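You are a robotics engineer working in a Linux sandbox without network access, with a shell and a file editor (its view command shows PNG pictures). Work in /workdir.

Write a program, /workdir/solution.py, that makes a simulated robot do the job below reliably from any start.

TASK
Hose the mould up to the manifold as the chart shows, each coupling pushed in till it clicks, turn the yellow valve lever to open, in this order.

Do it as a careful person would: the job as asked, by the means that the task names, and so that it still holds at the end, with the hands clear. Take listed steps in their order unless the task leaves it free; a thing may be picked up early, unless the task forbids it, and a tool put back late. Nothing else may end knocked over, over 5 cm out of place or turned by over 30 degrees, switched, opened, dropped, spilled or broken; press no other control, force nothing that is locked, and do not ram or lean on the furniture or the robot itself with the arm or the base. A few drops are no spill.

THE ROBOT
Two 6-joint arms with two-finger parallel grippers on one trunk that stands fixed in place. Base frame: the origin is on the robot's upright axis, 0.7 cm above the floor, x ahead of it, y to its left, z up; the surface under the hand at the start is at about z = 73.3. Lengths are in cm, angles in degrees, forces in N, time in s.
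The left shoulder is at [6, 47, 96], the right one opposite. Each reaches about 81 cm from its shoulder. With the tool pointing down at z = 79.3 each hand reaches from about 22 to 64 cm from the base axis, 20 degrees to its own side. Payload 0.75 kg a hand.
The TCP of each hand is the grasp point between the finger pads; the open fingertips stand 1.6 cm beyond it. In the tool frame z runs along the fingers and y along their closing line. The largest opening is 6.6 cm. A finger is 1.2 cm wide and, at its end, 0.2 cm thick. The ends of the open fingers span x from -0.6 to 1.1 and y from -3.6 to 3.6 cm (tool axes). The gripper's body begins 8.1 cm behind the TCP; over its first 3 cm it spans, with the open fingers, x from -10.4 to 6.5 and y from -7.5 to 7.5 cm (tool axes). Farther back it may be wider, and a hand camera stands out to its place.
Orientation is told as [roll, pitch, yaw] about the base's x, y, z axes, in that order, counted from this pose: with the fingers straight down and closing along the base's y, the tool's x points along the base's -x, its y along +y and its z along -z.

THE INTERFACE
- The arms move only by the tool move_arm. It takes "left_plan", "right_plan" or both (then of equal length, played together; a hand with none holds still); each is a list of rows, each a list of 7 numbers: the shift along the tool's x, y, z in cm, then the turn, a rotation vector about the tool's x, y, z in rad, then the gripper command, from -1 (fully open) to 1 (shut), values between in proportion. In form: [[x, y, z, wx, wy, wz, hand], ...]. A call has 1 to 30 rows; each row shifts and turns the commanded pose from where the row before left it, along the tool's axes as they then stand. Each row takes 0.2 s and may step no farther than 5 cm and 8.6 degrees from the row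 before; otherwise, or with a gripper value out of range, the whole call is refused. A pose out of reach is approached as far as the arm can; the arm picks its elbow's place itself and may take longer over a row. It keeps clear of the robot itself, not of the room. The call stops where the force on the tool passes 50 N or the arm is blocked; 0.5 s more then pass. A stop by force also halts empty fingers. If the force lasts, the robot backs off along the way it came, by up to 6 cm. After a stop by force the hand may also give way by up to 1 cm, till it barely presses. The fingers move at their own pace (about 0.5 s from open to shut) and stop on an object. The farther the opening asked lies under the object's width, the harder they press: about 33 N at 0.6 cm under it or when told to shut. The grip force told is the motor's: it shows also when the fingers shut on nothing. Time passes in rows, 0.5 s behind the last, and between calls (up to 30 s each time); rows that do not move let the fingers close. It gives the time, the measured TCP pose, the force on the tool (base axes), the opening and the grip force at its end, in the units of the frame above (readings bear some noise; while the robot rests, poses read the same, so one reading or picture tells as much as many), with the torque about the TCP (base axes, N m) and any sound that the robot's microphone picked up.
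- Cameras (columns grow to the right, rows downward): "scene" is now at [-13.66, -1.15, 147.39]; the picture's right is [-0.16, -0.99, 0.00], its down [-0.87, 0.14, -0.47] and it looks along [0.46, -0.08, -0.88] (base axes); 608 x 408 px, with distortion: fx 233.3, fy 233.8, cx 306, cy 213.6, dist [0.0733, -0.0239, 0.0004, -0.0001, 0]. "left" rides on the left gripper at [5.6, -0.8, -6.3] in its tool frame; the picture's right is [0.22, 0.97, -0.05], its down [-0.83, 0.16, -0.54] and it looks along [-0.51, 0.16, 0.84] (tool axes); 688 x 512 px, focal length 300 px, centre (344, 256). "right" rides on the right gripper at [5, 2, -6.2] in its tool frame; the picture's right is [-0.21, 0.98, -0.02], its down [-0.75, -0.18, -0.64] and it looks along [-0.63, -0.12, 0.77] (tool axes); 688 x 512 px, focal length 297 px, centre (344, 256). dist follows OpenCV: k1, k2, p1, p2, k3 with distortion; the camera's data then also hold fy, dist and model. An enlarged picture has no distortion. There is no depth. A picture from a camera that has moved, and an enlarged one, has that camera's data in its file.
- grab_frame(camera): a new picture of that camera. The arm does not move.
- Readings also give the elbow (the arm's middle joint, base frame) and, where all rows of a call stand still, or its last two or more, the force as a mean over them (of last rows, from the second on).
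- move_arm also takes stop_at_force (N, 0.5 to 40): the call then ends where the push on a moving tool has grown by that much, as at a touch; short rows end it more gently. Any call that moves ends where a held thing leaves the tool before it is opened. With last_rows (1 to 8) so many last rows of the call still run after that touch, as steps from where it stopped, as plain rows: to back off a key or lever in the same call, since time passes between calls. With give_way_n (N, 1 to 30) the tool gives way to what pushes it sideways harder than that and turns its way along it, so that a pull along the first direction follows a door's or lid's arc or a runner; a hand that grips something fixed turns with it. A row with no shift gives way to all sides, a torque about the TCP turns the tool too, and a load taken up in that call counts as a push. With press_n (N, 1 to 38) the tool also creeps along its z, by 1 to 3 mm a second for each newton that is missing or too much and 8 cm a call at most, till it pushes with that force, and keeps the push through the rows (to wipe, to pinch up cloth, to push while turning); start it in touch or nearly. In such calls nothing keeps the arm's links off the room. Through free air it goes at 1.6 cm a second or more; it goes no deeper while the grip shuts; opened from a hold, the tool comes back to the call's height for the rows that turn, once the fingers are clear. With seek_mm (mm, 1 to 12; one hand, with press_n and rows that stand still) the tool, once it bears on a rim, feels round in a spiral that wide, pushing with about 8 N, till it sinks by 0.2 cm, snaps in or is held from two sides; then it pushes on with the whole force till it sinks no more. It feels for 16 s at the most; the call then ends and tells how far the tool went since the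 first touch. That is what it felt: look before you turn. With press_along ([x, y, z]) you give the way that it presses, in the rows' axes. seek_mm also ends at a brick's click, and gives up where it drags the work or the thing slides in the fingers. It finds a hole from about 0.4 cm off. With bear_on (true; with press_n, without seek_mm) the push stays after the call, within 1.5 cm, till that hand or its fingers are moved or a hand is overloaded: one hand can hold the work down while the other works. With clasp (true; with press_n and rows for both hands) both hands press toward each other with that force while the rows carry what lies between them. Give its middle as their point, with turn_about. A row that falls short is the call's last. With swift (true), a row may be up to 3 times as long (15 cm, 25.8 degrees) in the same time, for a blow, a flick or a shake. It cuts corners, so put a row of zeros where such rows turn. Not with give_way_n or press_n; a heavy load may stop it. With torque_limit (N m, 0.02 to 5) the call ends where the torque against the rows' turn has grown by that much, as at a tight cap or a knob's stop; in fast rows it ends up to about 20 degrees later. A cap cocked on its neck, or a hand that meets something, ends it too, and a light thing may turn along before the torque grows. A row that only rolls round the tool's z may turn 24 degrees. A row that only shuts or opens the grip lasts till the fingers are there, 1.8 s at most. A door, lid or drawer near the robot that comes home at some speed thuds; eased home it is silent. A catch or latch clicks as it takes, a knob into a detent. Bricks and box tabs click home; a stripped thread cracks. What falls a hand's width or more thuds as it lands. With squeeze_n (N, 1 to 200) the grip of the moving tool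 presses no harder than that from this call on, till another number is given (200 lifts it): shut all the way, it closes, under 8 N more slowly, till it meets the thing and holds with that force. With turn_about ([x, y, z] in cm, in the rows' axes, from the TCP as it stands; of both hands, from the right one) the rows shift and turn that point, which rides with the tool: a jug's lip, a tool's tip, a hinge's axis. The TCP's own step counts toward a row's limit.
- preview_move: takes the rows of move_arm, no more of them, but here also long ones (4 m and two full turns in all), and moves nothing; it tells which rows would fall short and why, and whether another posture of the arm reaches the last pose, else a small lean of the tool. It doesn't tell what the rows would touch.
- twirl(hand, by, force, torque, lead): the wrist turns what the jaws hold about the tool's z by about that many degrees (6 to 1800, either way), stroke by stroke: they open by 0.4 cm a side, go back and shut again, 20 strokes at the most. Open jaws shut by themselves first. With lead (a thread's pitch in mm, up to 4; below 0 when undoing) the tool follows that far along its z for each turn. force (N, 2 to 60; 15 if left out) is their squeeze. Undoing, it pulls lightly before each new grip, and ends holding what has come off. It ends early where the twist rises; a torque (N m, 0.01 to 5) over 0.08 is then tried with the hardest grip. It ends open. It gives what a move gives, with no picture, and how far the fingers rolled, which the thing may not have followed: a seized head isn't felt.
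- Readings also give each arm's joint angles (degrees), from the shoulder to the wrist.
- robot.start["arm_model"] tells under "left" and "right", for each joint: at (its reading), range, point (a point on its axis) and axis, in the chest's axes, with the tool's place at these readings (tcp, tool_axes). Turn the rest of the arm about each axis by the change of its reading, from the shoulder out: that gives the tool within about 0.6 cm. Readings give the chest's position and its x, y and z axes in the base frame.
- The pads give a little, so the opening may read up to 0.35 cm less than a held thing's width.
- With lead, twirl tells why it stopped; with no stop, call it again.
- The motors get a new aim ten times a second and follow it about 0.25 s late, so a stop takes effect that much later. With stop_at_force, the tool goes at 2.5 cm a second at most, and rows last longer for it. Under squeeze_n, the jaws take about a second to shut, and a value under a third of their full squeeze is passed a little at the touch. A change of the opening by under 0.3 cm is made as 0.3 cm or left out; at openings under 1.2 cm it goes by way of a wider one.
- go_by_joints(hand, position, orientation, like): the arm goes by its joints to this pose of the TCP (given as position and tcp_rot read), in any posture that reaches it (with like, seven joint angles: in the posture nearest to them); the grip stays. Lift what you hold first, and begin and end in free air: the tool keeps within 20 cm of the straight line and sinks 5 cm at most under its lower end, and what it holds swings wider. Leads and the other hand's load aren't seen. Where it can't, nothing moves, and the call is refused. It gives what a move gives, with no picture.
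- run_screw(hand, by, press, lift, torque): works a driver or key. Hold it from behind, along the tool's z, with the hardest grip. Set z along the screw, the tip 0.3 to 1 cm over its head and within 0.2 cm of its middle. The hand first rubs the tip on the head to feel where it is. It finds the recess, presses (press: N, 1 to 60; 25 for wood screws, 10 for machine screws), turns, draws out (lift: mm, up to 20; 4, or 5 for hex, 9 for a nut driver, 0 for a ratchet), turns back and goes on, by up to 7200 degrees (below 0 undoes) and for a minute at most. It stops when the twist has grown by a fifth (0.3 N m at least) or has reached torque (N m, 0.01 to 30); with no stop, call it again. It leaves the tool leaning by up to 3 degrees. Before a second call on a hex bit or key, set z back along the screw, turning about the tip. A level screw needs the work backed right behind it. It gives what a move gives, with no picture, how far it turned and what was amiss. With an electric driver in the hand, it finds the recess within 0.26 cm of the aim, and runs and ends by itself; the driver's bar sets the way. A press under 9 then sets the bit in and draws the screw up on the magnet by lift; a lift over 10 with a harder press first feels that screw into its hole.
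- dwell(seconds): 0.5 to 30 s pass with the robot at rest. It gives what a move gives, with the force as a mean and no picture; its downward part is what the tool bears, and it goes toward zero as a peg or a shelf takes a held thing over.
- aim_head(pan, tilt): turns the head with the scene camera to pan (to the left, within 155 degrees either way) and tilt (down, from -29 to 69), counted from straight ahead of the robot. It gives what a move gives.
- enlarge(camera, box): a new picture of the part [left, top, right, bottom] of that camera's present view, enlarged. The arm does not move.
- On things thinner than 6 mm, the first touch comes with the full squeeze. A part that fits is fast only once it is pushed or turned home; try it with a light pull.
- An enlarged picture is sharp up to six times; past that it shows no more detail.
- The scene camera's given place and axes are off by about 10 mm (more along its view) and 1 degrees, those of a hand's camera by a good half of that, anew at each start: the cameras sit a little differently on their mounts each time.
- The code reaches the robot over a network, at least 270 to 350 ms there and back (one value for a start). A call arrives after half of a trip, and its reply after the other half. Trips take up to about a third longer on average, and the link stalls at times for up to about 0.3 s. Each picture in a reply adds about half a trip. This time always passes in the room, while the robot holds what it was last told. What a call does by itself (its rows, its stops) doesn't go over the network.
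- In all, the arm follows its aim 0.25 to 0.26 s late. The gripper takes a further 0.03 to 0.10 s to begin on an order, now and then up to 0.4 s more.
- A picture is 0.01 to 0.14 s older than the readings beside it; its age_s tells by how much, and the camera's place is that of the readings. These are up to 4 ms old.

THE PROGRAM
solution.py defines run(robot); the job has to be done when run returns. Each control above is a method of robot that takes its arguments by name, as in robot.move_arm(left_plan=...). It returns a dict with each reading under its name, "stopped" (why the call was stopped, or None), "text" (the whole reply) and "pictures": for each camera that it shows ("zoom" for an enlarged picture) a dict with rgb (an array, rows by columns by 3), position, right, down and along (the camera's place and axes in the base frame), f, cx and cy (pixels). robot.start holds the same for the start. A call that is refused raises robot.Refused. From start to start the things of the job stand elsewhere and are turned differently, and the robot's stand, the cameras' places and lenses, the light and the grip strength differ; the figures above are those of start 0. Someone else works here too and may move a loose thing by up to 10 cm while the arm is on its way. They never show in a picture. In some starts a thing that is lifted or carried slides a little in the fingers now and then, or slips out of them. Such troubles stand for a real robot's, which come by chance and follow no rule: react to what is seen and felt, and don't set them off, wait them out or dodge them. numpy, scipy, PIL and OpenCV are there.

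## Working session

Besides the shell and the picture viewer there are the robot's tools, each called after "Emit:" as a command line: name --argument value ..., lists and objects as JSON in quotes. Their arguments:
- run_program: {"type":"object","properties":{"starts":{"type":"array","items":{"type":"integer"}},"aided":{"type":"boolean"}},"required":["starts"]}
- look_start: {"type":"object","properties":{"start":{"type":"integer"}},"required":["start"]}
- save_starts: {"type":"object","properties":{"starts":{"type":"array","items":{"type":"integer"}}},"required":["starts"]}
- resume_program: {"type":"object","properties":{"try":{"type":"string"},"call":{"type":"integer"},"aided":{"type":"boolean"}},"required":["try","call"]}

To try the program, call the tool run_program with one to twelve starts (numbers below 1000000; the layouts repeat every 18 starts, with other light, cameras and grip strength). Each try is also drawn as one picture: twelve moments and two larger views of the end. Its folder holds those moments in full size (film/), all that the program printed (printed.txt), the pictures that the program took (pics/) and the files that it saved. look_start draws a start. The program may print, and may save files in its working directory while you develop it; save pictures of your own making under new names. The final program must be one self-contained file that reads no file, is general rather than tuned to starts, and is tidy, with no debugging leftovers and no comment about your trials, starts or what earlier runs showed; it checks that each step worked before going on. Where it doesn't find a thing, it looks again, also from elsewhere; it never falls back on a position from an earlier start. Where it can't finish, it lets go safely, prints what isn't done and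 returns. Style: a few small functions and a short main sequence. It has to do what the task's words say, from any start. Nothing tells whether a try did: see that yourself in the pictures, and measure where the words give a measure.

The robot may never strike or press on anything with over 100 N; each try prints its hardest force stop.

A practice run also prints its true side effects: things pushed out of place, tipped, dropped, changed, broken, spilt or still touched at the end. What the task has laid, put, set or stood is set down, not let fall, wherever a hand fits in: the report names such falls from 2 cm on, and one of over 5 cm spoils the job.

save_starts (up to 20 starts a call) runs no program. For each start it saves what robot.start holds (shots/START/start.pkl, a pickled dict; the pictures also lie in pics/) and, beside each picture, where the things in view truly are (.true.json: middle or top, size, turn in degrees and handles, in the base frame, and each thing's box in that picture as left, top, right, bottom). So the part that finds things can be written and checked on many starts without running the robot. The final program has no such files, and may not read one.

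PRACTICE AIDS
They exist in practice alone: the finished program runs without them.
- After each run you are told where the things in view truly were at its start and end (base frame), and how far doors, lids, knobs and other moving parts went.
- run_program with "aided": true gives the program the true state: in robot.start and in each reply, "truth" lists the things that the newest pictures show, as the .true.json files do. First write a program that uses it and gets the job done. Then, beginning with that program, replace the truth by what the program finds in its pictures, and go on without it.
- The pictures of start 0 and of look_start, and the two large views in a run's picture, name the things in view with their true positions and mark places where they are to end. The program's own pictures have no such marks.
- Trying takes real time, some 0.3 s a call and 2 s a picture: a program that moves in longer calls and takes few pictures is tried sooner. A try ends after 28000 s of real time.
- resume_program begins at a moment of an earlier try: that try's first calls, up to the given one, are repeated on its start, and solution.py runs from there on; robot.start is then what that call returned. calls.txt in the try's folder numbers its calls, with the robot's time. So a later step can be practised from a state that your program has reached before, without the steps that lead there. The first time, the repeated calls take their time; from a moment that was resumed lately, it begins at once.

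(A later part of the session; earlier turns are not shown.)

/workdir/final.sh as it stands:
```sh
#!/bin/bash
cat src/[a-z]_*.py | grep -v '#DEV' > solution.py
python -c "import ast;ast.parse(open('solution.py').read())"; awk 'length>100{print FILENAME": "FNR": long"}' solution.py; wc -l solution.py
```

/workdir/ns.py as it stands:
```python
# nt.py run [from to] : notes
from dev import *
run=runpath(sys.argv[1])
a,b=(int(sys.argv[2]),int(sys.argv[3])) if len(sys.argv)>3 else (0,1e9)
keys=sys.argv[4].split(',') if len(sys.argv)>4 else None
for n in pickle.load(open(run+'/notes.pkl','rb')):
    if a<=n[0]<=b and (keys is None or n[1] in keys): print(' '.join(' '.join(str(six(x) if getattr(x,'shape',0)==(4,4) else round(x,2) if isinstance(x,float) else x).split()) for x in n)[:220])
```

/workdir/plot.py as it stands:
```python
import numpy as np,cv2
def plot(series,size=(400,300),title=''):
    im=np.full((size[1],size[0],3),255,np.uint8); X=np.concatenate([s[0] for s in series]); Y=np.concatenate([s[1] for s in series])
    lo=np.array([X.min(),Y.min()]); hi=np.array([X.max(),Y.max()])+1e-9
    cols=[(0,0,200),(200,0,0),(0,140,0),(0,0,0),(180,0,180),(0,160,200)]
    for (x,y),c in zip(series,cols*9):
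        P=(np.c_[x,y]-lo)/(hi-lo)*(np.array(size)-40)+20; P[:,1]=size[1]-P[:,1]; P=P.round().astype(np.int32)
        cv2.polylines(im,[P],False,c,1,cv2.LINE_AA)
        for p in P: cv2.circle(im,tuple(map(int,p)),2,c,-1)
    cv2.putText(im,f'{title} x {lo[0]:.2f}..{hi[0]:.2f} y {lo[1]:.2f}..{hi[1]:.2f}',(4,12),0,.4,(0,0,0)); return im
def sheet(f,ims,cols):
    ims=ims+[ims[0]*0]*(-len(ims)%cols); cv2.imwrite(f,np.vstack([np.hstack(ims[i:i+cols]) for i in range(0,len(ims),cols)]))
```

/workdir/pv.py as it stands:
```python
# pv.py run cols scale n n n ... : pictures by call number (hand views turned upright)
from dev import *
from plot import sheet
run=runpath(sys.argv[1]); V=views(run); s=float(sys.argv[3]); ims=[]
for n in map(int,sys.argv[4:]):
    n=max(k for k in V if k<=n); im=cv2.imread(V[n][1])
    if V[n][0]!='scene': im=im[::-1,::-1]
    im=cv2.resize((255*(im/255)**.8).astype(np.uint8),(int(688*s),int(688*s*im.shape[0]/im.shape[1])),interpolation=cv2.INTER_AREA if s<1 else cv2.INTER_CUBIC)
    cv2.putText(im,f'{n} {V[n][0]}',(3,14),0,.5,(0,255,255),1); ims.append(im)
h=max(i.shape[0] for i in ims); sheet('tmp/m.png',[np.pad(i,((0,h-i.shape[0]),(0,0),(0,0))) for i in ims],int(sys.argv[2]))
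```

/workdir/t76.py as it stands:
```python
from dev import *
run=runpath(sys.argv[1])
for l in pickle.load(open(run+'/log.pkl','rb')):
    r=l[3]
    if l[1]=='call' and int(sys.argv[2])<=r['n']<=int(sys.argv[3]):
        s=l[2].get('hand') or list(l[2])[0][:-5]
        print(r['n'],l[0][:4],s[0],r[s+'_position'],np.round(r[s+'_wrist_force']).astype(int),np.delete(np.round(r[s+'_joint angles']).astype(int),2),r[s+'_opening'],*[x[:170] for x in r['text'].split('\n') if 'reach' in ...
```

Emit:
run_program --starts '[409,450,451,452,453,455,457,459,462,464,466,467]' --aided true

```text
start 409: the program ran to its end; ended at 736 s after 407 calls; force stops 0; side effects: none; picture: runs/083_start409/film.png
truly, at the start (base frame, cm): black hose middle [30.4, 10.5, 74.3]; black coupling middle [40.0, 17.4, 74.7], turned -78.0 degrees; black coupling middle [41.3, 7.5, 74.7], turned -79.0 degrees; red hose middle [25.6, -14.2, 74.3]; red coupling middle [37.5, -6.9, 74.7], turned -113.0 degrees; red coupling middle [35.9, -26.7, 74.7], turned -99.0 degrees; blue hose middle [25.1, -39.5, 74.3]; blue coupling middle [38.6, -36.4, 74.7], turned -101.0 degrees; blue coupling middle [32.5, -45.9, 74.7], turned -84.0 degrees; yellow valve lever middle [50.2, -0.1, 83.7], turned to 0.0 degrees (shut 0.0, open 90.0); steel mould middle [51.8, -23.7, 79.1], turned -63.0 degrees
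truly, at the end (base frame, cm): black hose middle [34.8, -32.3, 77.8]; black coupling middle [42.7, -25.2, 79.3], turned -65.0 degrees; black coupling middle [45.2, -30.2, 79.3], turned -63.0 degrees; red hose middle [40.6, -17.6, 80.1]; red coupling middle [46.0, 1.9, 79.4], turned -89.0 degrees; red coupling middle [47.7, -35.1, 79.4], turned -65.0 degrees; blue hose middle [33.0, -13.5, 79.3]; blue coupling middle [40.2, -20.2, 79.3], turned 116.0 degrees; blue coupling middle [45.7, -4.5, 79.4], turned -90.0 degrees; yellow valve lever middle [54.6, -4.6, 83.7], turned to 90.0 degrees (shut 0.0, open 90.0); red tape gun middle [39.5, 74.1, 76.7], turned 4.0 degrees
truly, parts that move: yellow valve lever turns from 0 (shut) to 90 (open) degrees: 0 at the start, 0 to 90 on the way, 90 at the end

start 450: the program ran to its end; ended at 746 s after 401 calls; force stops 0; side effects: none; picture: runs/083_start450/film.png
truly, at the start (base frame, cm): black hose middle [27.0, 6.2, 73.8]; black coupling middle [27.6, 19.0, 74.2], turned -30.0 degrees; black coupling middle [40.2, 7.8, 74.2], turned -59.0 degrees; red hose middle [38.6, -10.9, 73.8]; red coupling middle [49.0, -1.0, 74.2], turned -100.0 degrees; red coupling middle [50.9, -21.9, 74.2], turned -91.0 degrees; blue hose middle [31.9, -35.2, 73.8]; blue coupling middle [41.1, -28.0, 74.2], turned -96.0 degrees; blue coupling middle [43.8, -43.9, 74.2], turned -104.0 degrees; yellow valve lever middle [54.1, 10.2, 83.3], turned to 0.0 degrees (shut 0.0, open 90.0); steel mould middle [63.0, -14.8, 78.6], turned -66.0 degrees
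truly, at the end (base frame, cm): black hose middle [45.6, -22.7, 77.0]; black coupling middle [53.8, -15.8, 78.9], turned -67.0 degrees; black coupling middle [56.1, -21.0, 78.8], turned -65.0 degrees; red hose middle [48.6, -8.6, 79.4]; red coupling middle [49.6, 11.6, 78.9], turned -82.0 degrees; red coupling middle [58.4, -26.0, 78.9], turned -68.0 degrees; blue hose middle [40.8, -4.7, 77.4]; blue coupling middle [51.4, -10.8, 78.8], turned 114.0 degrees; blue coupling middle [50.2, 5.3, 78.9], turned 96.0 degrees; yellow valve lever middle [59.0, 6.1, 83.3], turned to 90.0 degrees (shut 0.0, open 90.0)
truly, parts that move: yellow valve lever turns from 0 (shut) to 90 (open) degrees: 0 at the start, 0 to 90 on the way, 90 at the end

start 451: the program ran to its end; ended at 728 s after 405 calls; force stops 0; side effects: none; picture: runs/083_start451/film.png
truly, at the start (base frame, cm): black hose middle [37.3, 20.3, 73.8]; black coupling middle [48.5, 25.3, 74.1], turned -83.0 degrees; black coupling middle [46.8, 16.0, 74.1], turned -86.0 degrees; red hose middle [32.4, -0.2, 73.7]; red coupling middle [44.6, 10.4, 74.1], turned -104.0 degrees; red coupling middle [39.9, -17.9, 74.1], turned -125.0 degrees; blue hose middle [35.7, -17.0, 74.0]; blue coupling middle [43.0, -23.6, 74.1], turned 176.0 degrees; blue coupling middle [33.7, -30.7, 74.1], turned -164.0 degrees; yellow valve lever middle [55.3, 10.6, 83.2], turned to 0.0 degrees (shut 0.0, open 90.0); steel mould middle [60.8, -14.6, 78.5], turned -90.0 degrees
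truly, at the end (base frame, cm): black hose middle [41.7, -14.7, 77.0]; black coupling middle [52.0, -11.8, 78.8], turned -90.0 degrees; black coupling middle [51.9, -17.5, 78.8], turned -88.0 degrees; red hose middle [43.5, -5.5, 78.2]; red coupling middle [51.0, 12.4, 78.8], turned -87.0 degrees; red coupling middle [52.0, -23.0, 78.9], turned -90.0 degrees; blue hose middle [40.9, -0.4, 76.7]; blue coupling middle [51.2, 6.0, 78.8], turned -88.0 degrees; blue coupling middle [51.8, -6.2, 78.8], turned -89.0 degrees; yellow valve lever middle [60.0, 6.3, 83.2], turned to 90.0 degrees (shut 0.0, open 90.0)
truly, parts that move: yellow valve lever turns from 0 (shut) to 90 (open) degrees: 0 at the start, 0 to 90 on the way, 90 at the end

start 452: the program ran to its end; ended at 645 s after 359 calls; force stops 0; side effects: none; picture: runs/083_start452/film.png
truly, at the start (base frame, cm): black hose middle [36.4, 12.3, 75.1]; black coupling middle [43.0, 22.6, 75.4], turned -57.0 degrees; black coupling middle [48.2, 11.3, 75.4], turned -69.0 degrees; red hose middle [25.0, -6.9, 75.0]; red coupling middle [39.4, 5.2, 75.4], turned -78.0 degrees; red coupling middle [31.5, -22.8, 75.4], turned -115.0 degrees; blue hose middle [32.4, -47.2, 75.1]; blue coupling middle [35.7, -35.2, 75.4], turned -54.0 degrees; blue coupling middle [45.2, -45.2, 75.4], turned -46.0 degrees; yellow valve lever middle [53.0, 0.2, 84.5], turned to 0.0 degrees (shut 0.0, open 90.0); steel mould middle [59.0, -26.0, 79.8], turned -99.0 degrees
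truly, at the end (base frame, cm): black hose middle [40.2, -23.3, 78.2]; black coupling middle [50.7, -21.9, 80.1], turned -100.0 degrees; black coupling middle [49.8, -27.4, 80.1], turned -98.0 degrees; red hose middle [40.7, -14.8, 79.6]; red coupling middle [48.8, 2.3, 80.1], turned -93.0 degrees; red coupling middle [49.0, -32.9, 80.1], turned -99.0 degrees; blue hose middle [39.6, -10.2, 77.8]; blue coupling middle [48.4, -4.0, 80.1], turned -93.0 degrees; blue coupling middle [51.6, -16.3, 80.1], turned -99.0 degrees; yellow valve lever middle [57.2, -4.5, 84.5], turned to 90.0 degrees (shut 0.0, open 90.0); red tape gun middle [45.2, 74.7, 77.4], turned 2.0 degrees
truly, parts that move: yellow valve lever turns from 0 (shut) to 90 (open) degrees: 0 at the start, 0 to 90 on the way, 90 at the end

start 453: the program ran to its end; ended at 770 s after 421 calls; force stops 0; side effects: none; picture: runs/083_start453/film.png
truly, at the start (base frame, cm): black hose middle [28.6, 33.7, 73.7]; black coupling middle [36.4, 26.2, 74.1], turned -157.0 degrees; black coupling middle [31.8, 23.6, 74.1], turned -138.0 degrees; red hose middle [25.4, -1.6, 73.7]; red coupling middle [33.9, 7.5, 74.1], turned -98.0 degrees; red coupling middle [38.5, -4.8, 74.1], turned -52.0 degrees; blue hose middle [26.8, -23.5, 73.7]; blue coupling middle [35.9, -23.3, 74.1], turned -130.0 degrees; blue coupling middle [38.0, -28.5, 74.1], turned -87.0 degrees; yellow valve lever middle [51.6, 15.5, 83.2], turned to 0.0 degrees (shut 0.0, open 90.0); steel mould middle [57.0, -9.2, 78.5], turned -79.0 degrees
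truly, at the end (base frame, cm): black hose middle [38.5, -13.4, 76.6]; black coupling middle [47.8, -8.2, 78.8], turned -79.0 degrees; black coupling middle [48.9, -13.8, 78.7], turned -78.0 degrees; red hose middle [42.1, -1.0, 78.9]; red coupling middle [47.4, 17.8, 78.8], turned -94.0 degrees; red coupling middle [50.1, -19.2, 78.8], turned -79.0 degrees; blue hose middle [36.5, 4.1, 76.8]; blue coupling middle [46.8, 11.5, 78.8], turned -96.0 degrees; blue coupling middle [46.7, -2.8, 78.8], turned -78.0 degrees; yellow valve lever middle [55.6, 10.5, 83.2], turned to 90.0 degrees (shut 0.0, open 90.0)
truly, parts that move: yellow valve lever turns from 0 (shut) to 90 (open) degrees: 0 at the start, 0 to 90 on the way, 90 at the end

start 455: the program ran to its end; ended at 668 s after 370 calls; force stops 0; side effects: none; picture: runs/083_start455/film.png
truly, at the start (base frame, cm): black hose middle [31.5, 29.1, 74.6]; black coupling middle [43.7, 31.2, 74.9], turned -110.0 degrees; black coupling middle [37.5, 18.0, 74.9], turned -123.0 degrees; red hose middle [26.5, -10.9, 74.5]; red coupling middle [34.5, 4.2, 74.9], turned -65.0 degrees; red coupling middle [40.1, -19.9, 74.9], turned -81.0 degrees; blue hose middle [33.4, -26.9, 75.0]; blue coupling middle [43.9, -26.3, 75.0], turned -126.0 degrees; blue coupling middle [43.0, -34.5, 74.9], turned -99.0 degrees; yellow valve lever middle [46.5, 6.8, 84.0], turned to 0.0 degrees (shut 0.0, open 90.0); steel mould middle [62.3, -11.4, 79.3], turned -55.0 degrees
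truly, at the end (base frame, cm): black hose middle [46.9, -22.6, 77.6]; black coupling middle [53.5, -14.2, 79.6], turned -56.0 degrees; black coupling middle [56.6, -18.9, 79.6], turned -55.0 degrees; red hose middle [45.2, -9.6, 80.0]; red coupling middle [42.1, 8.6, 79.6], turned -88.0 degrees; red coupling middle [59.9, -23.3, 79.6], turned -56.0 degrees; blue hose middle [37.2, -8.1, 77.4]; blue coupling middle [50.3, -9.6, 79.6], turned 125.0 degrees; blue coupling middle [42.1, 2.2, 79.6], turned -87.0 degrees; yellow valve lever middle [51.0, 2.4, 84.0], turned to 90.0 degrees (shut 0.0, open 90.0); red tape gun middle [33.8, 80.7, 76.9], turned 5.0 degrees
truly, parts that move: yellow valve lever turns from 0 (shut) to 90 (open) degrees: 0 at the start, 0 to 90 on the way, 90 at the end

start 457: the program ran to its end; ended at 590 s after 329 calls; force stops 0; side effects: none; picture: runs/083_start457/film.png
truly, at the start (base frame, cm): black hose middle [46.7, 13.4, 74.1]; black coupling middle [57.3, 16.5, 74.4], turned -103.0 degrees; black coupling middle [56.6, 7.2, 74.4], turned -97.0 degrees; red hose middle [27.1, -22.9, 74.0]; red coupling middle [32.0, -7.8, 74.4], turned -62.0 degrees; red coupling middle [42.3, -27.3, 74.4], turned -62.0 degrees; blue hose middle [25.0, -36.4, 74.2]; blue coupling middle [27.0, -23.3, 74.5], turned -43.0 degrees; blue coupling middle [39.1, -36.0, 74.4], turned -60.0 degrees; yellow valve lever middle [51.7, 0.0, 83.5], turned to 0.0 degrees (shut 0.0, open 90.0); red tape gun middle [37.7, 73.6, 76.4], turned 6.0 degrees; steel mould middle [64.6, -20.8, 78.8], turned -52.0 degrees; brown carton right wall middle [34.8, 94.3, 74.0], turned to 2.0 degrees (shut 90.0, open 0.0); brown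 carton right top flap middle [43.3, 94.6, 74.0], turned to -0.0 degrees (shut 90.0, open 0.0); brown carton right bottom flap middle [26.3, 94.1, 74.0], turned to -0.0 degrees (shut 90.0, open 0.0); brown carton back wall middle [34.7, 97.3, 74.6], turned to 178.0 degrees (shut 90.0, open 0.0)
truly, at the end (base frame, cm): black hose middle [49.5, -32.6, 77.8]; black coupling middle [59.4, -28.5, 79.1], turned 129.0 degrees; black coupling middle [55.9, -24.1, 79.1], turned 127.0 degrees; red hose middle [50.1, -17.4, 79.7]; red coupling middle [47.3, 1.7, 79.2], turned -86.0 degrees; red coupling middle [62.8, -32.8, 79.2], turned -54.0 degrees; blue hose middle [40.6, -15.3, 77.3]; blue coupling middle [47.5, -4.6, 79.1], turned -88.0 degrees; blue coupling middle [52.4, -19.6, 79.1], turned -53.0 degrees; yellow valve lever middle [56.3, -4.3, 83.5], turned to 90.0 degrees (shut 0.0, open 90.0); red tape gun middle [37.7, 73.6, 76.4], turned 6.0 degrees
truly, parts that move: yellow valve lever turns from 0 (shut) to 90 (open) degrees: 0 at the start, 0 to 90 on the way, 90 at the end; brown carton right wall turns from 90 (shut) to 0 (open) degrees: 2 at the start, 2 to 2 on the way, 2 at the end; brown carton right top flap turns from 90 (shut) to 0 (open) degrees: -0 at the start, -0 to -0 on the way, -0 at the end; brown carton right bottom flap turns from 90 (shut) to 0 (open) degrees: -0 at the start, -0 to -0 on the way, -0 at the end; brown carton back wall turns from 90 (shut) to 0 (open) degrees: 178 at the start, 178 to 178 on the way, 178 at the end

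start 459: the program ran to its end; ended at 574 s after 334 calls; force stops 0; side effects: none; picture: runs/083_start459/film.png
truly, at the start (base frame, cm): black hose middle [37.7, 15.9, 75.5]; black coupling middle [47.2, 19.7, 75.5], turned -96.0 degrees; black coupling middle [49.1, 12.2, 75.5], turned -87.0 degrees; red hose middle [27.2, 3.4, 75.1]; red coupling middle [43.4, 8.8, 75.5], turned -108.0 degrees; red coupling middle [31.0, -12.3, 75.5], turned -122.0 degrees; blue hose middle [34.0, -24.1, 75.1]; blue coupling middle [48.2, -21.5, 75.5], turned -113.0 degrees; blue coupling middle [35.9, -39.1, 75.5], turned -146.0 degrees; yellow valve lever middle [55.1, 0.8, 84.5], turned to 0.0 degrees (shut 0.0, open 90.0); steel mould middle [64.5, -23.1, 79.9], turned -80.0 degrees
truly, at the end (base frame, cm): black hose middle [45.8, -26.5, 78.2]; black coupling middle [55.3, -21.9, 80.2], turned -81.0 degrees; black coupling middle [56.3, -27.4, 80.2], turned -80.0 degrees; red hose middle [47.1, -15.4, 80.2]; red coupling middle [50.9, 3.2, 80.2], turned -94.0 degrees; red coupling middle [57.2, -32.9, 80.2], turned -82.0 degrees; blue hose middle [42.2, -11.3, 77.9]; blue coupling middle [54.4, -16.4, 80.2], turned 100.0 degrees; blue coupling middle [50.3, -3.2, 80.1], turned -95.0 degrees; yellow valve lever middle [59.0, -4.1, 84.5], turned to 90.0 degrees (shut 0.0, open 90.0)
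truly, parts that move: yellow valve lever turns from 0 (shut) to 90 (open) degrees: 0 at the start, 0 to 90 on the way, 90 at the end

start 462: the program ran to its end; ended at 991 s after 540 calls; force stops 1, the hardest at 50 N; side effects: none; picture: runs/083_start462/film.png
truly, at the start (base frame, cm): black hose middle [42.0, 17.7, 75.4]; black coupling middle [50.7, 20.4, 75.8], turned -104.0 degrees; black coupling middle [53.5, 17.5, 75.8], turned -72.0 degrees; red hose middle [27.3, -9.8, 75.4]; red coupling middle [39.2, 2.8, 75.8], turned -82.0 degrees; red coupling middle [37.5, -22.5, 75.8], turned -96.0 degrees; blue hose middle [31.6, -22.9, 75.7]; blue coupling middle [41.6, -15.9, 75.8], turned -88.0 degrees; blue coupling middle [42.9, -26.4, 75.8], turned -74.0 degrees; yellow valve lever middle [54.0, 3.2, 84.8], turned to 0.0 degrees (shut 0.0, open 90.0); steel mould middle [56.9, -23.5, 80.2], turned -115.0 degrees
truly, at the end (base frame, cm): black hose middle [39.6, -15.8, 78.5]; black coupling middle [50.1, -17.3, 80.4], turned -116.0 degrees; black coupling middle [47.7, -22.4, 80.5], turned -114.0 degrees; red hose middle [38.7, -8.9, 79.1]; red coupling middle [50.0, 5.6, 80.4], turned -97.0 degrees; red coupling middle [45.4, -27.4, 80.5], turned -115.0 degrees; blue hose middle [41.7, -6.0, 79.2]; blue coupling middle [52.4, -12.2, 80.4], turned -114.0 degrees; blue coupling middle [49.2, -0.8, 80.4], turned -95.0 degrees; yellow valve lever middle [57.9, -1.8, 84.8], turned to 90.0 degrees (shut 0.0, open 90.0)
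truly, parts that move: yellow valve lever turns from 0 (shut) to 90 (open) degrees: 0 at the start, 0 to 90 on the way, 90 at the end
Port 1: the blue coupling is not where it was seen.
Port 1: the right arm was stopped.
Port 1: the right arm was stopped.
Port 1: the left arm was stopped.

start 464: the program ran to its end; ended at 663 s after 362 calls; force stops 0; side effects: none; picture: runs/083_start464/film.png
truly, at the start (base frame, cm): black hose middle [24.4, 26.9, 74.4]; black coupling middle [37.3, 24.9, 74.7], turned -117.0 degrees; black coupling middle [27.9, 16.5, 74.7], turned -126.0 degrees; red hose middle [29.8, 0.3, 74.3]; red coupling middle [38.8, 15.5, 74.7], turned -61.0 degrees; red coupling middle [41.5, -6.0, 74.7], turned -57.0 degrees; blue hose middle [28.0, -35.2, 74.4]; blue coupling middle [38.6, -34.7, 74.7], turned -130.0 degrees; blue coupling middle [36.7, -44.6, 74.7], turned -108.0 degrees; yellow valve lever middle [49.3, 8.0, 83.8], turned to 0.0 degrees (shut 0.0, open 90.0); steel mould middle [55.0, -17.0, 79.1], turned -103.0 degrees
truly, at the end (base frame, cm): black hose middle [36.4, -12.9, 77.4]; black coupling middle [47.0, -12.3, 79.4], turned -104.0 degrees; black coupling middle [45.7, -17.8, 79.4], turned -102.0 degrees; red hose middle [35.8, -5.8, 78.5]; red coupling middle [45.1, 10.1, 79.4], turned -91.0 degrees; red coupling middle [44.5, -23.2, 79.4], turned -103.0 degrees; blue hose middle [36.1, -1.6, 76.9]; blue coupling middle [44.8, 3.7, 79.4], turned -92.0 degrees; blue coupling middle [48.3, -6.9, 79.4], turned -102.0 degrees; yellow valve lever middle [53.7, 3.4, 83.8], turned to 90.0 degrees (shut 0.0, open 90.0)
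truly, parts that move: yellow valve lever turns from 0 (shut) to 90 (open) degrees: 0 at the start, 0 to 90 on the way, 90 at the end

start 466: the program ran to its end; ended at 710 s after 376 calls; force stops 0; side effects: none; picture: runs/083_start466/film.png
truly, at the start (base frame, cm): black hose middle [27.8, 10.0, 75.0]; black coupling middle [38.0, 16.2, 75.3], turned -81.0 degrees; black coupling middle [38.1, 7.1, 75.3], turned -75.0 degrees; red hose middle [31.1, -14.2, 74.9]; red coupling middle [39.3, -0.7, 75.3], turned -75.0 degrees; red coupling middle [44.9, -21.9, 75.3], turned -75.0 degrees; blue hose middle [31.3, -39.2, 75.0]; blue coupling middle [36.0, -27.6, 75.3], turned -53.0 degrees; blue coupling middle [41.2, -35.3, 75.3], turned -28.0 degrees; yellow valve lever middle [49.9, 4.7, 84.4], turned to 0.0 degrees (shut 0.0, open 90.0)
truly, at the end (base frame, cm): black hose middle [39.9, -15.1, 78.2]; black coupling middle [50.5, -15.0, 80.0], turned -106.0 degrees; black coupling middle [48.9, -20.4, 80.0], turned -104.0 degrees; red hose middle [36.9, -9.3, 78.6]; red coupling middle [45.5, 6.2, 80.0], turned -85.0 degrees; red coupling middle [47.6, -25.8, 80.0], turned -105.0 degrees; blue hose middle [38.9, -6.2, 77.6]; blue coupling middle [46.0, -0.1, 80.0], turned -85.0 degrees; blue coupling middle [52.0, -9.7, 80.0], turned -104.0 degrees; yellow valve lever middle [54.8, 0.6, 84.4], turned to 90.0 degrees (shut 0.0, open 90.0); red tape gun middle [31.5, 77.3, 77.3], turned 10.0 degrees
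truly, parts that move: yellow valve lever turns from 0 (shut) to 90 (open) degrees: 0 at the start, 0 to 90 on the way, 90 at the end

start 467: the program ran to its end; ended at 670 s after 380 calls; force stops 0; side effects: none; picture: runs/083_start467/film.png
truly, at the start (base frame, cm): black hose middle [24.7, 20.8, 75.0]; black coupling middle [36.5, 21.1, 75.3], turned -106.0 degrees; black coupling middle [33.0, 17.6, 75.3], turned -78.0 degrees; red hose middle [34.1, -14.1, 74.9]; red coupling middle [39.3, 2.7, 75.3], turned -54.0 degrees; red coupling middle [47.8, -19.2, 75.3], turned -54.0 degrees; blue hose middle [33.1, -40.1, 75.0]; blue coupling middle [41.1, -32.3, 75.3], turned -76.0 degrees; blue coupling middle [44.4, -38.5, 75.3], turned -52.0 degrees; yellow valve lever middle [50.5, 8.9, 84.4], turned to 0.0 degrees (shut 0.0, open 90.0); steel mould middle [61.3, -13.2, 79.7], turned -118.0 degrees
truly, at the end (base frame, cm): black hose middle [44.3, -5.0, 77.4]; black coupling middle [54.8, -6.5, 80.0], turned -118.0 degrees; black coupling middle [52.1, -11.6, 80.0], turned -116.0 degrees; red hose middle [37.8, -1.2, 77.8]; red coupling middle [46.4, 11.2, 80.0], turned -96.0 degrees; red coupling middle [49.6, -16.5, 80.0], turned -118.0 degrees; blue hose middle [42.1, 0.6, 77.9]; blue coupling middle [45.7, 4.9, 80.0], turned -95.0 degrees; blue coupling middle [57.3, -1.7, 80.0], turned -115.0 degrees; yellow valve lever middle [54.5, 4.0, 84.4], turned to 90.0 degrees (shut 0.0, open 90.0)
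truly, parts that move: yellow valve lever turns from 0 (shut) to 90 (open) degrees: 0 at the start, 0 to 90 on the way, 90 at the end
```

```bash
cd /workdir && python su.py 83.462; python ns.py 83.462 0 999 STOP | cut -c1-120; ./final.sh; cp solution.py tmp/final_v6.py; rm -rf tmp/src_v83; cp -r src tmp/src_v83
```

```text
083_start462 @47 shift black l t28 | @67 3 r1.0 t16 F20 | @103 shift black l t28 | @123 2 r1.0 t16 F24 | @160 RET l1.0 t16 F28 | @195 FLO r1.0 t16 F28 | @230 TUG blue l t22 op0.66 | @244 shift blue l t22 FAIL is not where it was seen | @257 TUG blue r t16 op0.09 STOP FAIL he right arm was stopped | @271 TUG blue r t10 op0.15 STOP FAIL he right arm was stopped | @285 TUG blue r t22 op0.33 | @299 shift blue l t22 STOP FAIL the left arm was stopped | @317 TUG blue r t10 op0.57 | @338 TUG blue r t4 op0.63 | @355 TUG red r t-2 op0.66 | @369 4 r1.0 t16 F20 | @408 TUG blue l t22 op0.69 | @425 shift blue l t22 | @445 1 r0.9 t22 F28 | @488 lever [90, 0]
267 STOP ["stopped in row 9 (right hand): the force on the tool changed by as much as was asked; the commanded pose now 
281 STOP ["stopped in row 14 (right hand): the force on the tool changed by as much as was asked; the commanded pose now
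313 STOP ['stopped in row 8 (left hand): the force on the tool passed its limit at 50 N (the readings are from after the
1539 solution.py
```

Emit:
run_program --starts '[168,169,170,171,172,173,174,175,176,177,178,179]'

```text
start 168: the program ran to its end; ended at 498 s after 267 calls; force stops 0; side effects: none; picture: runs/084_start168/film.png
truly, at the start (base frame, cm): black hose middle [30.0, 19.3, 74.6]; black coupling middle [39.0, 20.2, 74.9], turned -119.0 degrees; black coupling middle [40.9, 14.5, 74.9], turned -94.0 degrees; red hose middle [27.2, -6.5, 74.5]; red coupling middle [38.3, 6.3, 74.9], turned -79.0 degrees; red coupling middle [38.6, -18.6, 74.9], turned -97.0 degrees; blue hose middle [24.7, -28.6, 74.5]; blue coupling middle [36.1, -24.7, 74.9], turned -117.0 degrees; blue coupling middle [32.2, -41.4, 74.9], turned -126.0 degrees; yellow valve lever middle [51.8, 10.0, 84.0], turned to 0.0 degrees (shut 0.0, open 90.0); steel mould middle [62.2, -11.6, 79.3], turned -19.0 degrees
truly, at the end (base frame, cm): black hose middle [56.2, -29.7, 78.0]; black coupling middle [56.7, -19.0, 79.6], turned -19.0 degrees; black coupling middle [62.0, -20.8, 79.6], turned -18.0 degrees; red hose middle [33.8, 0.4, 75.8]; red coupling middle [47.5, 12.0, 79.6], turned -90.0 degrees; red coupling middle [38.7, -18.1, 74.9], turned -131.0 degrees; blue hose middle [42.3, -9.1, 78.4]; blue coupling middle [47.5, 5.5, 79.6], turned -88.0 degrees; blue coupling middle [51.4, -17.2, 79.6], turned -19.0 degrees; yellow valve lever middle [51.8, 10.0, 84.0], turned to 0.0 degrees (shut 0.0, open 90.0)
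truly, parts that move: yellow valve lever turns from 0 (shut) to 90 (open) degrees: 0 at the start, 0 to 0 on the way, 0 at the end
Port 4: the red hose is too short for the way the mould stands.
Stopped: the valve has to stay shut while a port is empty. Not done: port 4, the valve.

start 169: the program ran to its end; ended at 622 s after 340 calls; force stops 0; side effects: none; picture: runs/084_start169/film.png
truly, at the start (base frame, cm): black hose middle [46.6, 13.5, 74.1]; black coupling middle [57.2, 16.6, 74.4], turned -102.0 degrees; black coupling middle [56.5, 7.3, 74.4], turned -97.0 degrees; red hose middle [27.1, -22.9, 74.0]; red coupling middle [32.0, -7.8, 74.4], turned -62.0 degrees; red coupling middle [42.3, -27.3, 74.4], turned -62.0 degrees; blue hose middle [25.0, -36.4, 74.2]; blue coupling middle [27.0, -23.3, 74.5], turned -43.0 degrees; blue coupling middle [39.2, -36.2, 74.4], turned -63.0 degrees; yellow valve lever middle [51.7, 0.0, 83.5], turned to 0.0 degrees (shut 0.0, open 90.0)
truly, at the end (base frame, cm): black hose middle [49.7, -32.4, 77.5]; black coupling middle [59.4, -28.4, 79.1], turned -51.0 degrees; black coupling middle [56.0, -24.0, 79.1], turned 128.0 degrees; red hose middle [50.1, -17.4, 79.7]; red coupling middle [47.4, 1.8, 79.2], turned -87.0 degrees; red coupling middle [62.8, -32.8, 79.2], turned -54.0 degrees; blue hose middle [40.7, -15.4, 77.4]; blue coupling middle [47.5, -4.6, 79.1], turned -87.0 degrees; blue coupling middle [52.5, -19.6, 79.1], turned -52.0 degrees; yellow valve lever middle [56.3, -4.3, 83.5], turned to 90.0 degrees (shut 0.0, open 90.0); red tape gun middle [37.7, 73.6, 76.4], turned 6.0 degrees
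truly, parts that move: yellow valve lever turns from 0 (shut) to 90 (open) degrees: 0 at the start, 0 to 90 on the way, 90 at the end

start 170: the simulator could not run this start; take another

start 171: the program ran to its end; ended at 632 s after 352 calls; force stops 0; side effects: none; picture: runs/084_start171/film.png
truly, at the start (base frame, cm): black hose middle [37.4, 15.7, 75.5]; black coupling middle [47.1, 19.7, 75.5], turned -94.0 degrees; black coupling middle [48.6, 12.0, 75.5], turned -88.0 degrees; red hose middle [27.2, 3.6, 75.1]; red coupling middle [43.3, 9.0, 75.5], turned -108.0 degrees; red coupling middle [30.8, -12.4, 75.5], turned -125.0 degrees; blue hose middle [34.0, -24.1, 75.1]; blue coupling middle [48.2, -21.5, 75.5], turned -113.0 degrees; blue coupling middle [35.8, -39.2, 75.5], turned -147.0 degrees; yellow valve lever middle [55.1, 0.8, 84.5], turned to 0.0 degrees (shut 0.0, open 90.0)
truly, at the end (base frame, cm): black hose middle [45.8, -26.4, 78.2]; black coupling middle [55.3, -21.9, 80.2], turned -80.0 degrees; black coupling middle [56.3, -27.5, 80.2], turned -80.0 degrees; red hose middle [47.1, -15.4, 80.3]; red coupling middle [50.9, 3.1, 80.2], turned -94.0 degrees; red coupling middle [57.2, -32.9, 80.2], turned -82.0 degrees; blue hose middle [42.2, -11.2, 78.0]; blue coupling middle [54.4, -16.4, 80.2], turned 100.0 degrees; blue coupling middle [50.3, -3.2, 80.2], turned -96.0 degrees; yellow valve lever middle [59.0, -4.1, 84.5], turned to 90.0 degrees (shut 0.0, open 90.0)
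truly, parts that move: yellow valve lever turns from 0 (shut) to 90 (open) degrees: 0 at the start, 0 to 90 on the way, 90 at the end

start 172: the program ran to its end; ended at 458 s after 259 calls; force stops 0; side effects: none; picture: runs/084_start172/film.png
truly, at the start (base frame, cm): black hose middle [28.5, 9.8, 74.8]; black coupling middle [37.2, 20.8, 74.8], turned -61.0 degrees; black coupling middle [38.9, 0.6, 74.8], turned -108.0 degrees; red hose middle [33.3, -2.5, 74.4]; red coupling middle [42.4, 12.5, 74.8], turned -77.0 degrees; red coupling middle [44.0, -19.5, 74.8], turned -123.0 degrees; blue hose middle [36.6, -48.9, 74.4]; blue coupling middle [38.2, -35.4, 74.8], turned -37.0 degrees; blue coupling middle [49.9, -47.4, 74.8], turned -52.0 degrees; yellow valve lever middle [51.2, 5.5, 83.9], turned to 0.0 degrees (shut 0.0, open 90.0); steel mould middle [64.2, -17.2, 79.2], turned -40.0 degrees
truly, at the end (base frame, cm): black hose middle [52.0, -32.0, 78.0]; black coupling middle [56.3, -22.2, 79.5], turned -41.0 degrees; black coupling middle [60.7, -25.8, 79.5], turned -40.0 degrees; red hose middle [33.5, -5.8, 75.8]; red coupling middle [46.8, 7.3, 79.5], turned -89.0 degrees; red coupling middle [37.3, -25.7, 74.8], turned -141.0 degrees; blue hose middle [41.1, -12.1, 78.1]; blue coupling middle [47.0, 0.8, 79.5], turned -86.0 degrees; blue coupling middle [52.1, -18.5, 79.5], turned -40.0 degrees; yellow valve lever middle [51.2, 5.5, 83.9], turned to 0.0 degrees (shut 0.0, open 90.0); red tape gun middle [37.2, 79.1, 76.8], turned 6.0 degrees
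truly, parts that move: yellow valve lever turns from 0 (shut) to 90 (open) degrees: 0 at the start, 0 to 0 on the way, 0 at the end
Port 4: the red hose is too short for the way the mould stands.
Stopped: the valve has to stay shut while a port is empty. Not done: port 4, the valve.

start 173: the program ran to its end; ended at 553 s after 308 calls; force stops 0; side effects: none; picture: runs/084_start173/film.png
truly, at the start (base frame, cm): black hose middle [30.4, 22.7, 73.9]; black coupling middle [40.0, 18.3, 74.2], turned -143.0 degrees; black coupling middle [35.8, 12.7, 74.2], turned -127.0 degrees; red hose middle [29.0, 0.2, 73.8]; red coupling middle [40.4, 3.9, 74.2], turned -129.0 degrees; red coupling middle [39.3, -9.5, 74.2], turned -86.0 degrees; blue hose middle [30.3, -22.2, 73.9]; blue coupling middle [41.1, -22.4, 74.2], turned -135.0 degrees; blue coupling middle [36.8, -34.3, 74.2], turned -128.0 degrees; yellow valve lever middle [54.2, 12.1, 83.3], turned to 0.0 degrees (shut 0.0, open 90.0); steel mould middle [59.5, -13.4, 78.6], turned -47.0 degrees
truly, at the end (base frame, cm): black hose middle [45.5, -26.6, 77.4]; black coupling middle [51.1, -17.4, 78.9], turned -47.0 degrees; black coupling middle [54.9, -21.6, 78.9], turned -46.0 degrees; red hose middle [36.7, 3.9, 76.5]; red coupling middle [37.7, -15.9, 75.1], turned -14.0 degrees; red coupling middle [49.9, 13.9, 78.9], turned -89.0 degrees; blue hose middle [40.2, -4.8, 76.7]; blue coupling middle [47.2, -13.5, 78.9], turned 133.0 degrees; blue coupling middle [50.0, 7.5, 78.9], turned 91.0 degrees; yellow valve lever middle [54.2, 12.1, 83.3], turned to 0.0 degrees (shut 0.0, open 90.0)
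truly, parts that move: yellow valve lever turns from 0 (shut) to 90 (open) degrees: 0 at the start, 0 to 0 on the way, 0 at the end
Port 4: the red hose is too short for the way the mould stands.
Stopped: the valve has to stay shut while a port is empty. Not done: port 4, the valve.

start 174: the program ran to its end; ended at 930 s after 486 calls; force stops 2, the hardest at 52 N; side effects: none; picture: runs/084_start174/film.png
truly, at the start (base frame, cm): black hose middle [42.2, 17.7, 75.4]; black coupling middle [51.0, 20.9, 75.8], turned -100.0 degrees; black coupling middle [53.5, 17.4, 75.8], turned -72.0 degrees; red hose middle [27.3, -9.8, 75.4]; red coupling middle [39.2, 2.8, 75.8], turned -82.0 degrees; red coupling middle [37.5, -22.5, 75.8], turned -96.0 degrees; blue hose middle [31.6, -22.9, 75.7]; blue coupling middle [41.7, -15.9, 75.8], turned -87.0 degrees; blue coupling middle [42.8, -26.5, 75.8], turned -73.0 degrees; yellow valve lever middle [54.0, 3.2, 84.8], turned to 0.0 degrees (shut 0.0, open 90.0); steel mould middle [56.9, -23.5, 80.2], turned -115.0 degrees
truly, at the end (base frame, cm): black hose middle [39.5, -15.7, 78.5]; black coupling middle [50.0, -17.3, 80.4], turned -116.0 degrees; black coupling middle [47.7, -22.4, 80.4], turned -114.0 degrees; red hose middle [38.6, -9.0, 79.3]; red coupling middle [49.9, 5.6, 80.4], turned -95.0 degrees; red coupling middle [45.3, -27.4, 80.4], turned -116.0 degrees; blue hose middle [41.1, -4.9, 80.9]; blue coupling middle [52.4, -12.2, 80.5], turned -115.0 degrees; blue coupling middle [49.2, -0.7, 80.4], turned -96.0 degrees; yellow valve lever middle [57.9, -1.8, 84.8], turned to 90.0 degrees (shut 0.0, open 90.0)
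truly, parts that move: yellow valve lever turns from 0 (shut) to 90 (open) degrees: 0 at the start, 0 to 90 on the way, 90 at the end
Port 1: the blue coupling is not where it was seen.
Port 1: the blue coupling is not where it was seen.
Port 1: the blue coupling is not where it was seen.
Port 1: the left arm was stopped.
Port 1: the left arm was stopped.

start 175: the program ran to its end; ended at 710 s after 383 calls; force stops 0; side effects: none; picture: runs/084_start175/film.png
truly, at the start (base frame, cm): black hose middle [30.4, 10.6, 74.3]; black coupling middle [40.0, 17.3, 74.7], turned -78.0 degrees; black coupling middle [41.3, 7.6, 74.7], turned -81.0 degrees; red hose middle [25.6, -14.1, 74.3]; red coupling middle [37.5, -6.9, 74.7], turned -114.0 degrees; red coupling middle [35.8, -26.7, 74.7], turned -100.0 degrees; blue hose middle [25.1, -39.4, 74.3]; blue coupling middle [38.6, -36.4, 74.7], turned -101.0 degrees; blue coupling middle [32.5, -46.0, 74.7], turned -85.0 degrees; yellow valve lever middle [50.2, -0.1, 83.7], turned to 0.0 degrees (shut 0.0, open 90.0); steel mould middle [51.8, -23.7, 79.1], turned -63.0 degrees
truly, at the end (base frame, cm): black hose middle [35.1, -32.5, 77.0]; black coupling middle [42.7, -25.2, 79.3], turned -64.0 degrees; black coupling middle [45.2, -30.2, 79.3], turned -62.0 degrees; red hose middle [40.2, -17.9, 79.0]; red coupling middle [45.9, 1.9, 79.3], turned -88.0 degrees; red coupling middle [47.7, -35.1, 79.4], turned -65.0 degrees; blue hose middle [33.3, -14.1, 80.4]; blue coupling middle [40.2, -20.2, 79.4], turned 117.0 degrees; blue coupling middle [45.8, -4.5, 79.4], turned -89.0 degrees; yellow valve lever middle [54.6, -4.6, 83.7], turned to 90.0 degrees (shut 0.0, open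 90.0); red tape gun middle [39.5, 74.1, 76.7], turned 4.0 degrees
truly, parts that move: yellow valve lever turns from 0 (shut) to 90 (open) degrees: 0 at the start, 0 to 90 on the way, 90 at the end

start 176: the program ran to its end; ended at 667 s after 357 calls; force stops 0; side effects: none; picture: runs/084_start176/film.png
truly, at the start (base frame, cm): black hose middle [24.6, 27.1, 74.4]; black coupling middle [37.1, 24.9, 74.7], turned -121.0 degrees; black coupling middle [28.1, 16.3, 74.7], turned -131.0 degrees; red hose middle [29.8, 0.3, 74.3]; red coupling middle [38.8, 15.5, 74.7], turned -61.0 degrees; red coupling middle [41.5, -6.0, 74.7], turned -57.0 degrees; blue hose middle [28.1, -35.2, 74.4]; blue coupling middle [38.8, -34.7, 74.7], turned -129.0 degrees; blue coupling middle [36.7, -44.7, 74.7], turned -109.0 degrees; yellow valve lever middle [49.3, 8.0, 83.8], turned to 0.0 degrees (shut 0.0, open 90.0); steel mould middle [55.0, -17.0, 79.1], turned -103.0 degrees
truly, at the end (base frame, cm): black hose middle [36.5, -12.8, 77.4]; black coupling middle [47.0, -12.3, 79.4], turned -104.0 degrees; black coupling middle [45.8, -17.8, 79.4], turned -103.0 degrees; red hose middle [35.8, -5.8, 78.5]; red coupling middle [45.1, 10.1, 79.4], turned -91.0 degrees; red coupling middle [44.4, -23.2, 79.5], turned -102.0 degrees; blue hose middle [36.1, -1.7, 76.9]; blue coupling middle [44.9, 3.7, 79.4], turned -91.0 degrees; blue coupling middle [48.2, -6.9, 79.4], turned -101.0 degrees; yellow valve lever middle [53.7, 3.4, 83.8], turned to 89.9 degrees (shut 0.0, open 90.0)
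truly, parts that move: yellow valve lever turns from 0 (shut) to 90 (open) degrees: 0 at the start, 0 to 89.9 on the way, 89.9 at the end

start 177: the program ran to its end; ended at 536 s after 302 calls; force stops 0; side effects: none; picture: runs/084_start177/film.png
truly, at the start (base frame, cm): black hose middle [38.3, 29.3, 73.7]; black coupling middle [45.2, 39.0, 74.1], turned -57.0 degrees; black coupling middle [49.4, 30.1, 74.1], turned -57.0 degrees; red hose middle [26.1, 6.7, 73.7]; red coupling middle [39.1, 14.1, 74.1], turned -109.0 degrees; red coupling middle [35.4, -4.8, 74.1], turned -92.0 degrees; blue hose middle [31.2, -24.7, 73.7]; blue coupling middle [35.2, -12.1, 74.1], turned -57.0 degrees; blue coupling middle [45.8, -27.9, 74.1], turned -77.0 degrees; yellow valve lever middle [52.7, 14.9, 83.2], turned to 0.0 degrees (shut 0.0, open 90.0); steel mould middle [60.9, -9.7, 78.5], turned -32.0 degrees
truly, at the end (base frame, cm): black hose middle [50.7, -25.9, 77.3]; black coupling middle [53.7, -15.7, 78.8], turned -33.0 degrees; black coupling middle [58.5, -18.7, 78.8], turned -32.0 degrees; red hose middle [33.5, 3.2, 75.1]; red coupling middle [48.5, 17.1, 78.8], turned -93.0 degrees; red coupling middle [30.3, -18.6, 74.1], turned -162.0 degrees; blue hose middle [40.8, -3.1, 77.4]; blue coupling middle [48.0, 10.7, 78.8], turned -93.0 degrees; blue coupling middle [49.0, -12.6, 78.8], turned -33.0 degrees; yellow valve lever middle [52.7, 14.9, 83.2], turned to 0.0 degrees (shut 0.0, open 90.0)
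truly, parts that move: yellow valve lever turns from 0 (shut) to 90 (open) degrees: 0 at the start, 0 to 0 on the way, 0 at the end
Port 4: the red hose is too short for the way the mould stands.
Stopped: the valve has to stay shut while a port is empty. Not done: port 4, the valve.

start 178: the program ran to its end; ended at 675 s after 367 calls; force stops 0; side effects: none; picture: runs/084_start178/film.png
truly, at the start (base frame, cm): black hose middle [27.7, 9.9, 75.0]; black coupling middle [38.1, 16.2, 75.3], turned -79.0 degrees; black coupling middle [37.7, 7.2, 75.3], turned -73.0 degrees; red hose middle [31.1, -14.2, 74.9]; red coupling middle [39.3, -0.7, 75.3], turned -75.0 degrees; red coupling middle [44.9, -22.0, 75.3], turned -75.0 degrees; blue hose middle [31.3, -39.3, 75.0]; blue coupling middle [35.9, -27.6, 75.3], turned -53.0 degrees; blue coupling middle [40.7, -35.4, 75.3], turned -23.0 degrees; yellow valve lever middle [49.9, 4.7, 84.4], turned to 0.0 degrees (shut 0.0, open 90.0)
truly, at the end (base frame, cm): black hose middle [39.9, -15.0, 78.3]; black coupling middle [50.5, -15.0, 80.0], turned -106.0 degrees; black coupling middle [49.0, -20.5, 80.0], turned -105.0 degrees; red hose middle [36.8, -9.3, 78.5]; red coupling middle [45.4, 6.2, 80.0], turned -85.0 degrees; red coupling middle [47.5, -25.8, 80.1], turned -105.0 degrees; blue hose middle [38.9, -6.2, 77.5]; blue coupling middle [46.0, -0.2, 80.0], turned -85.0 degrees; blue coupling middle [52.0, -9.7, 80.0], turned -104.0 degrees; yellow valve lever middle [54.8, 0.6, 84.4], turned to 90.0 degrees (shut 0.0, open 90.0); red tape gun middle [31.5, 77.3, 77.3], turned 10.0 degrees
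truly, parts that move: yellow valve lever turns from 0 (shut) to 90 (open) degrees: 0 at the start, 0 to 90 on the way, 90 at the end

start 179: the program ran to its end; ended at 683 s after 370 calls; force stops 0; side effects: none; picture: runs/084_start179/film.png
truly, at the start (base frame, cm): black hose middle [25.0, 21.1, 75.0]; black coupling middle [35.9, 21.3, 75.3], turned -113.0 degrees; black coupling middle [34.2, 17.1, 75.3], turned -85.0 degrees; red hose middle [34.0, -13.9, 74.9]; red coupling middle [39.5, 2.4, 75.3], turned -57.0 degrees; red coupling middle [47.9, -19.2, 75.3], turned -56.0 degrees; blue hose middle [33.1, -40.1, 75.0]; blue coupling middle [41.1, -32.3, 75.3], turned -77.0 degrees; blue coupling middle [44.3, -38.5, 75.3], turned -50.0 degrees; yellow valve lever middle [50.5, 8.9, 84.4], turned to 0.0 degrees (shut 0.0, open 90.0); steel mould middle [61.3, -13.1, 79.7], turned -118.0 degrees
truly, at the end (base frame, cm): black hose middle [44.3, -5.0, 77.4]; black coupling middle [54.8, -6.5, 80.0], turned -118.0 degrees; black coupling middle [52.1, -11.5, 80.0], turned -117.0 degrees; red hose middle [37.8, -1.2, 77.6]; red coupling middle [46.4, 11.2, 80.0], turned -96.0 degrees; red coupling middle [49.5, -16.5, 80.0], turned -117.0 degrees; blue hose middle [42.0, 0.7, 77.9]; blue coupling middle [45.7, 4.9, 80.0], turned -95.0 degrees; blue coupling middle [57.3, -1.6, 80.0], turned -115.0 degrees; yellow valve lever middle [54.5, 4.0, 84.4], turned to 90.0 degrees (shut 0.0, open 90.0)
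truly, parts that move: yellow valve lever turns from 0 (shut) to 90 (open) degrees: 0 at the start, 0 to 90 on the way, 90 at the end
```

```bash
cd /workdir && python ns.py 83.462 299 317 SHIFT,pick,down,refit | cut -c1-200; python t76.py 83.462 311 314 | cut -c1-120; rm -f tmp/m.png; python pv.py 83.462 3 0.7 234 248 252 303 307 311
```

```text
305 SHIFT blue 1 left [ -0.4 0. -1.05 -16. 22. 0. ] [ 47.89 0.54 75.81 -0.04 4.5 -36.98] [ 33. -4.5 76.07 0. 0. -50. ]
307 refit 0.88
307 pick [ 47.75 0.46 75.87 -0.09 2.34 -37.83]
309 refit 0.9
309 pick [ 47.7 0.35 75.91 -0.2 0.93 -41.86]
311 refit 0.93
312 move l [45.83, -0.06, 79.87] [-6  5  6] [ 56  54  58 -24  54  22] 3.36
313 move l [46.28, -0.27, 79.22] [-5  8  4] [ 56  56  55 -24  54  24] 3.33 stopped in row 8 (left hand): the force on th
314 move l [46.01, -0.4, 79.22] [-5  6  2] [ 56  56  55 -24  54  24] 4.02
```

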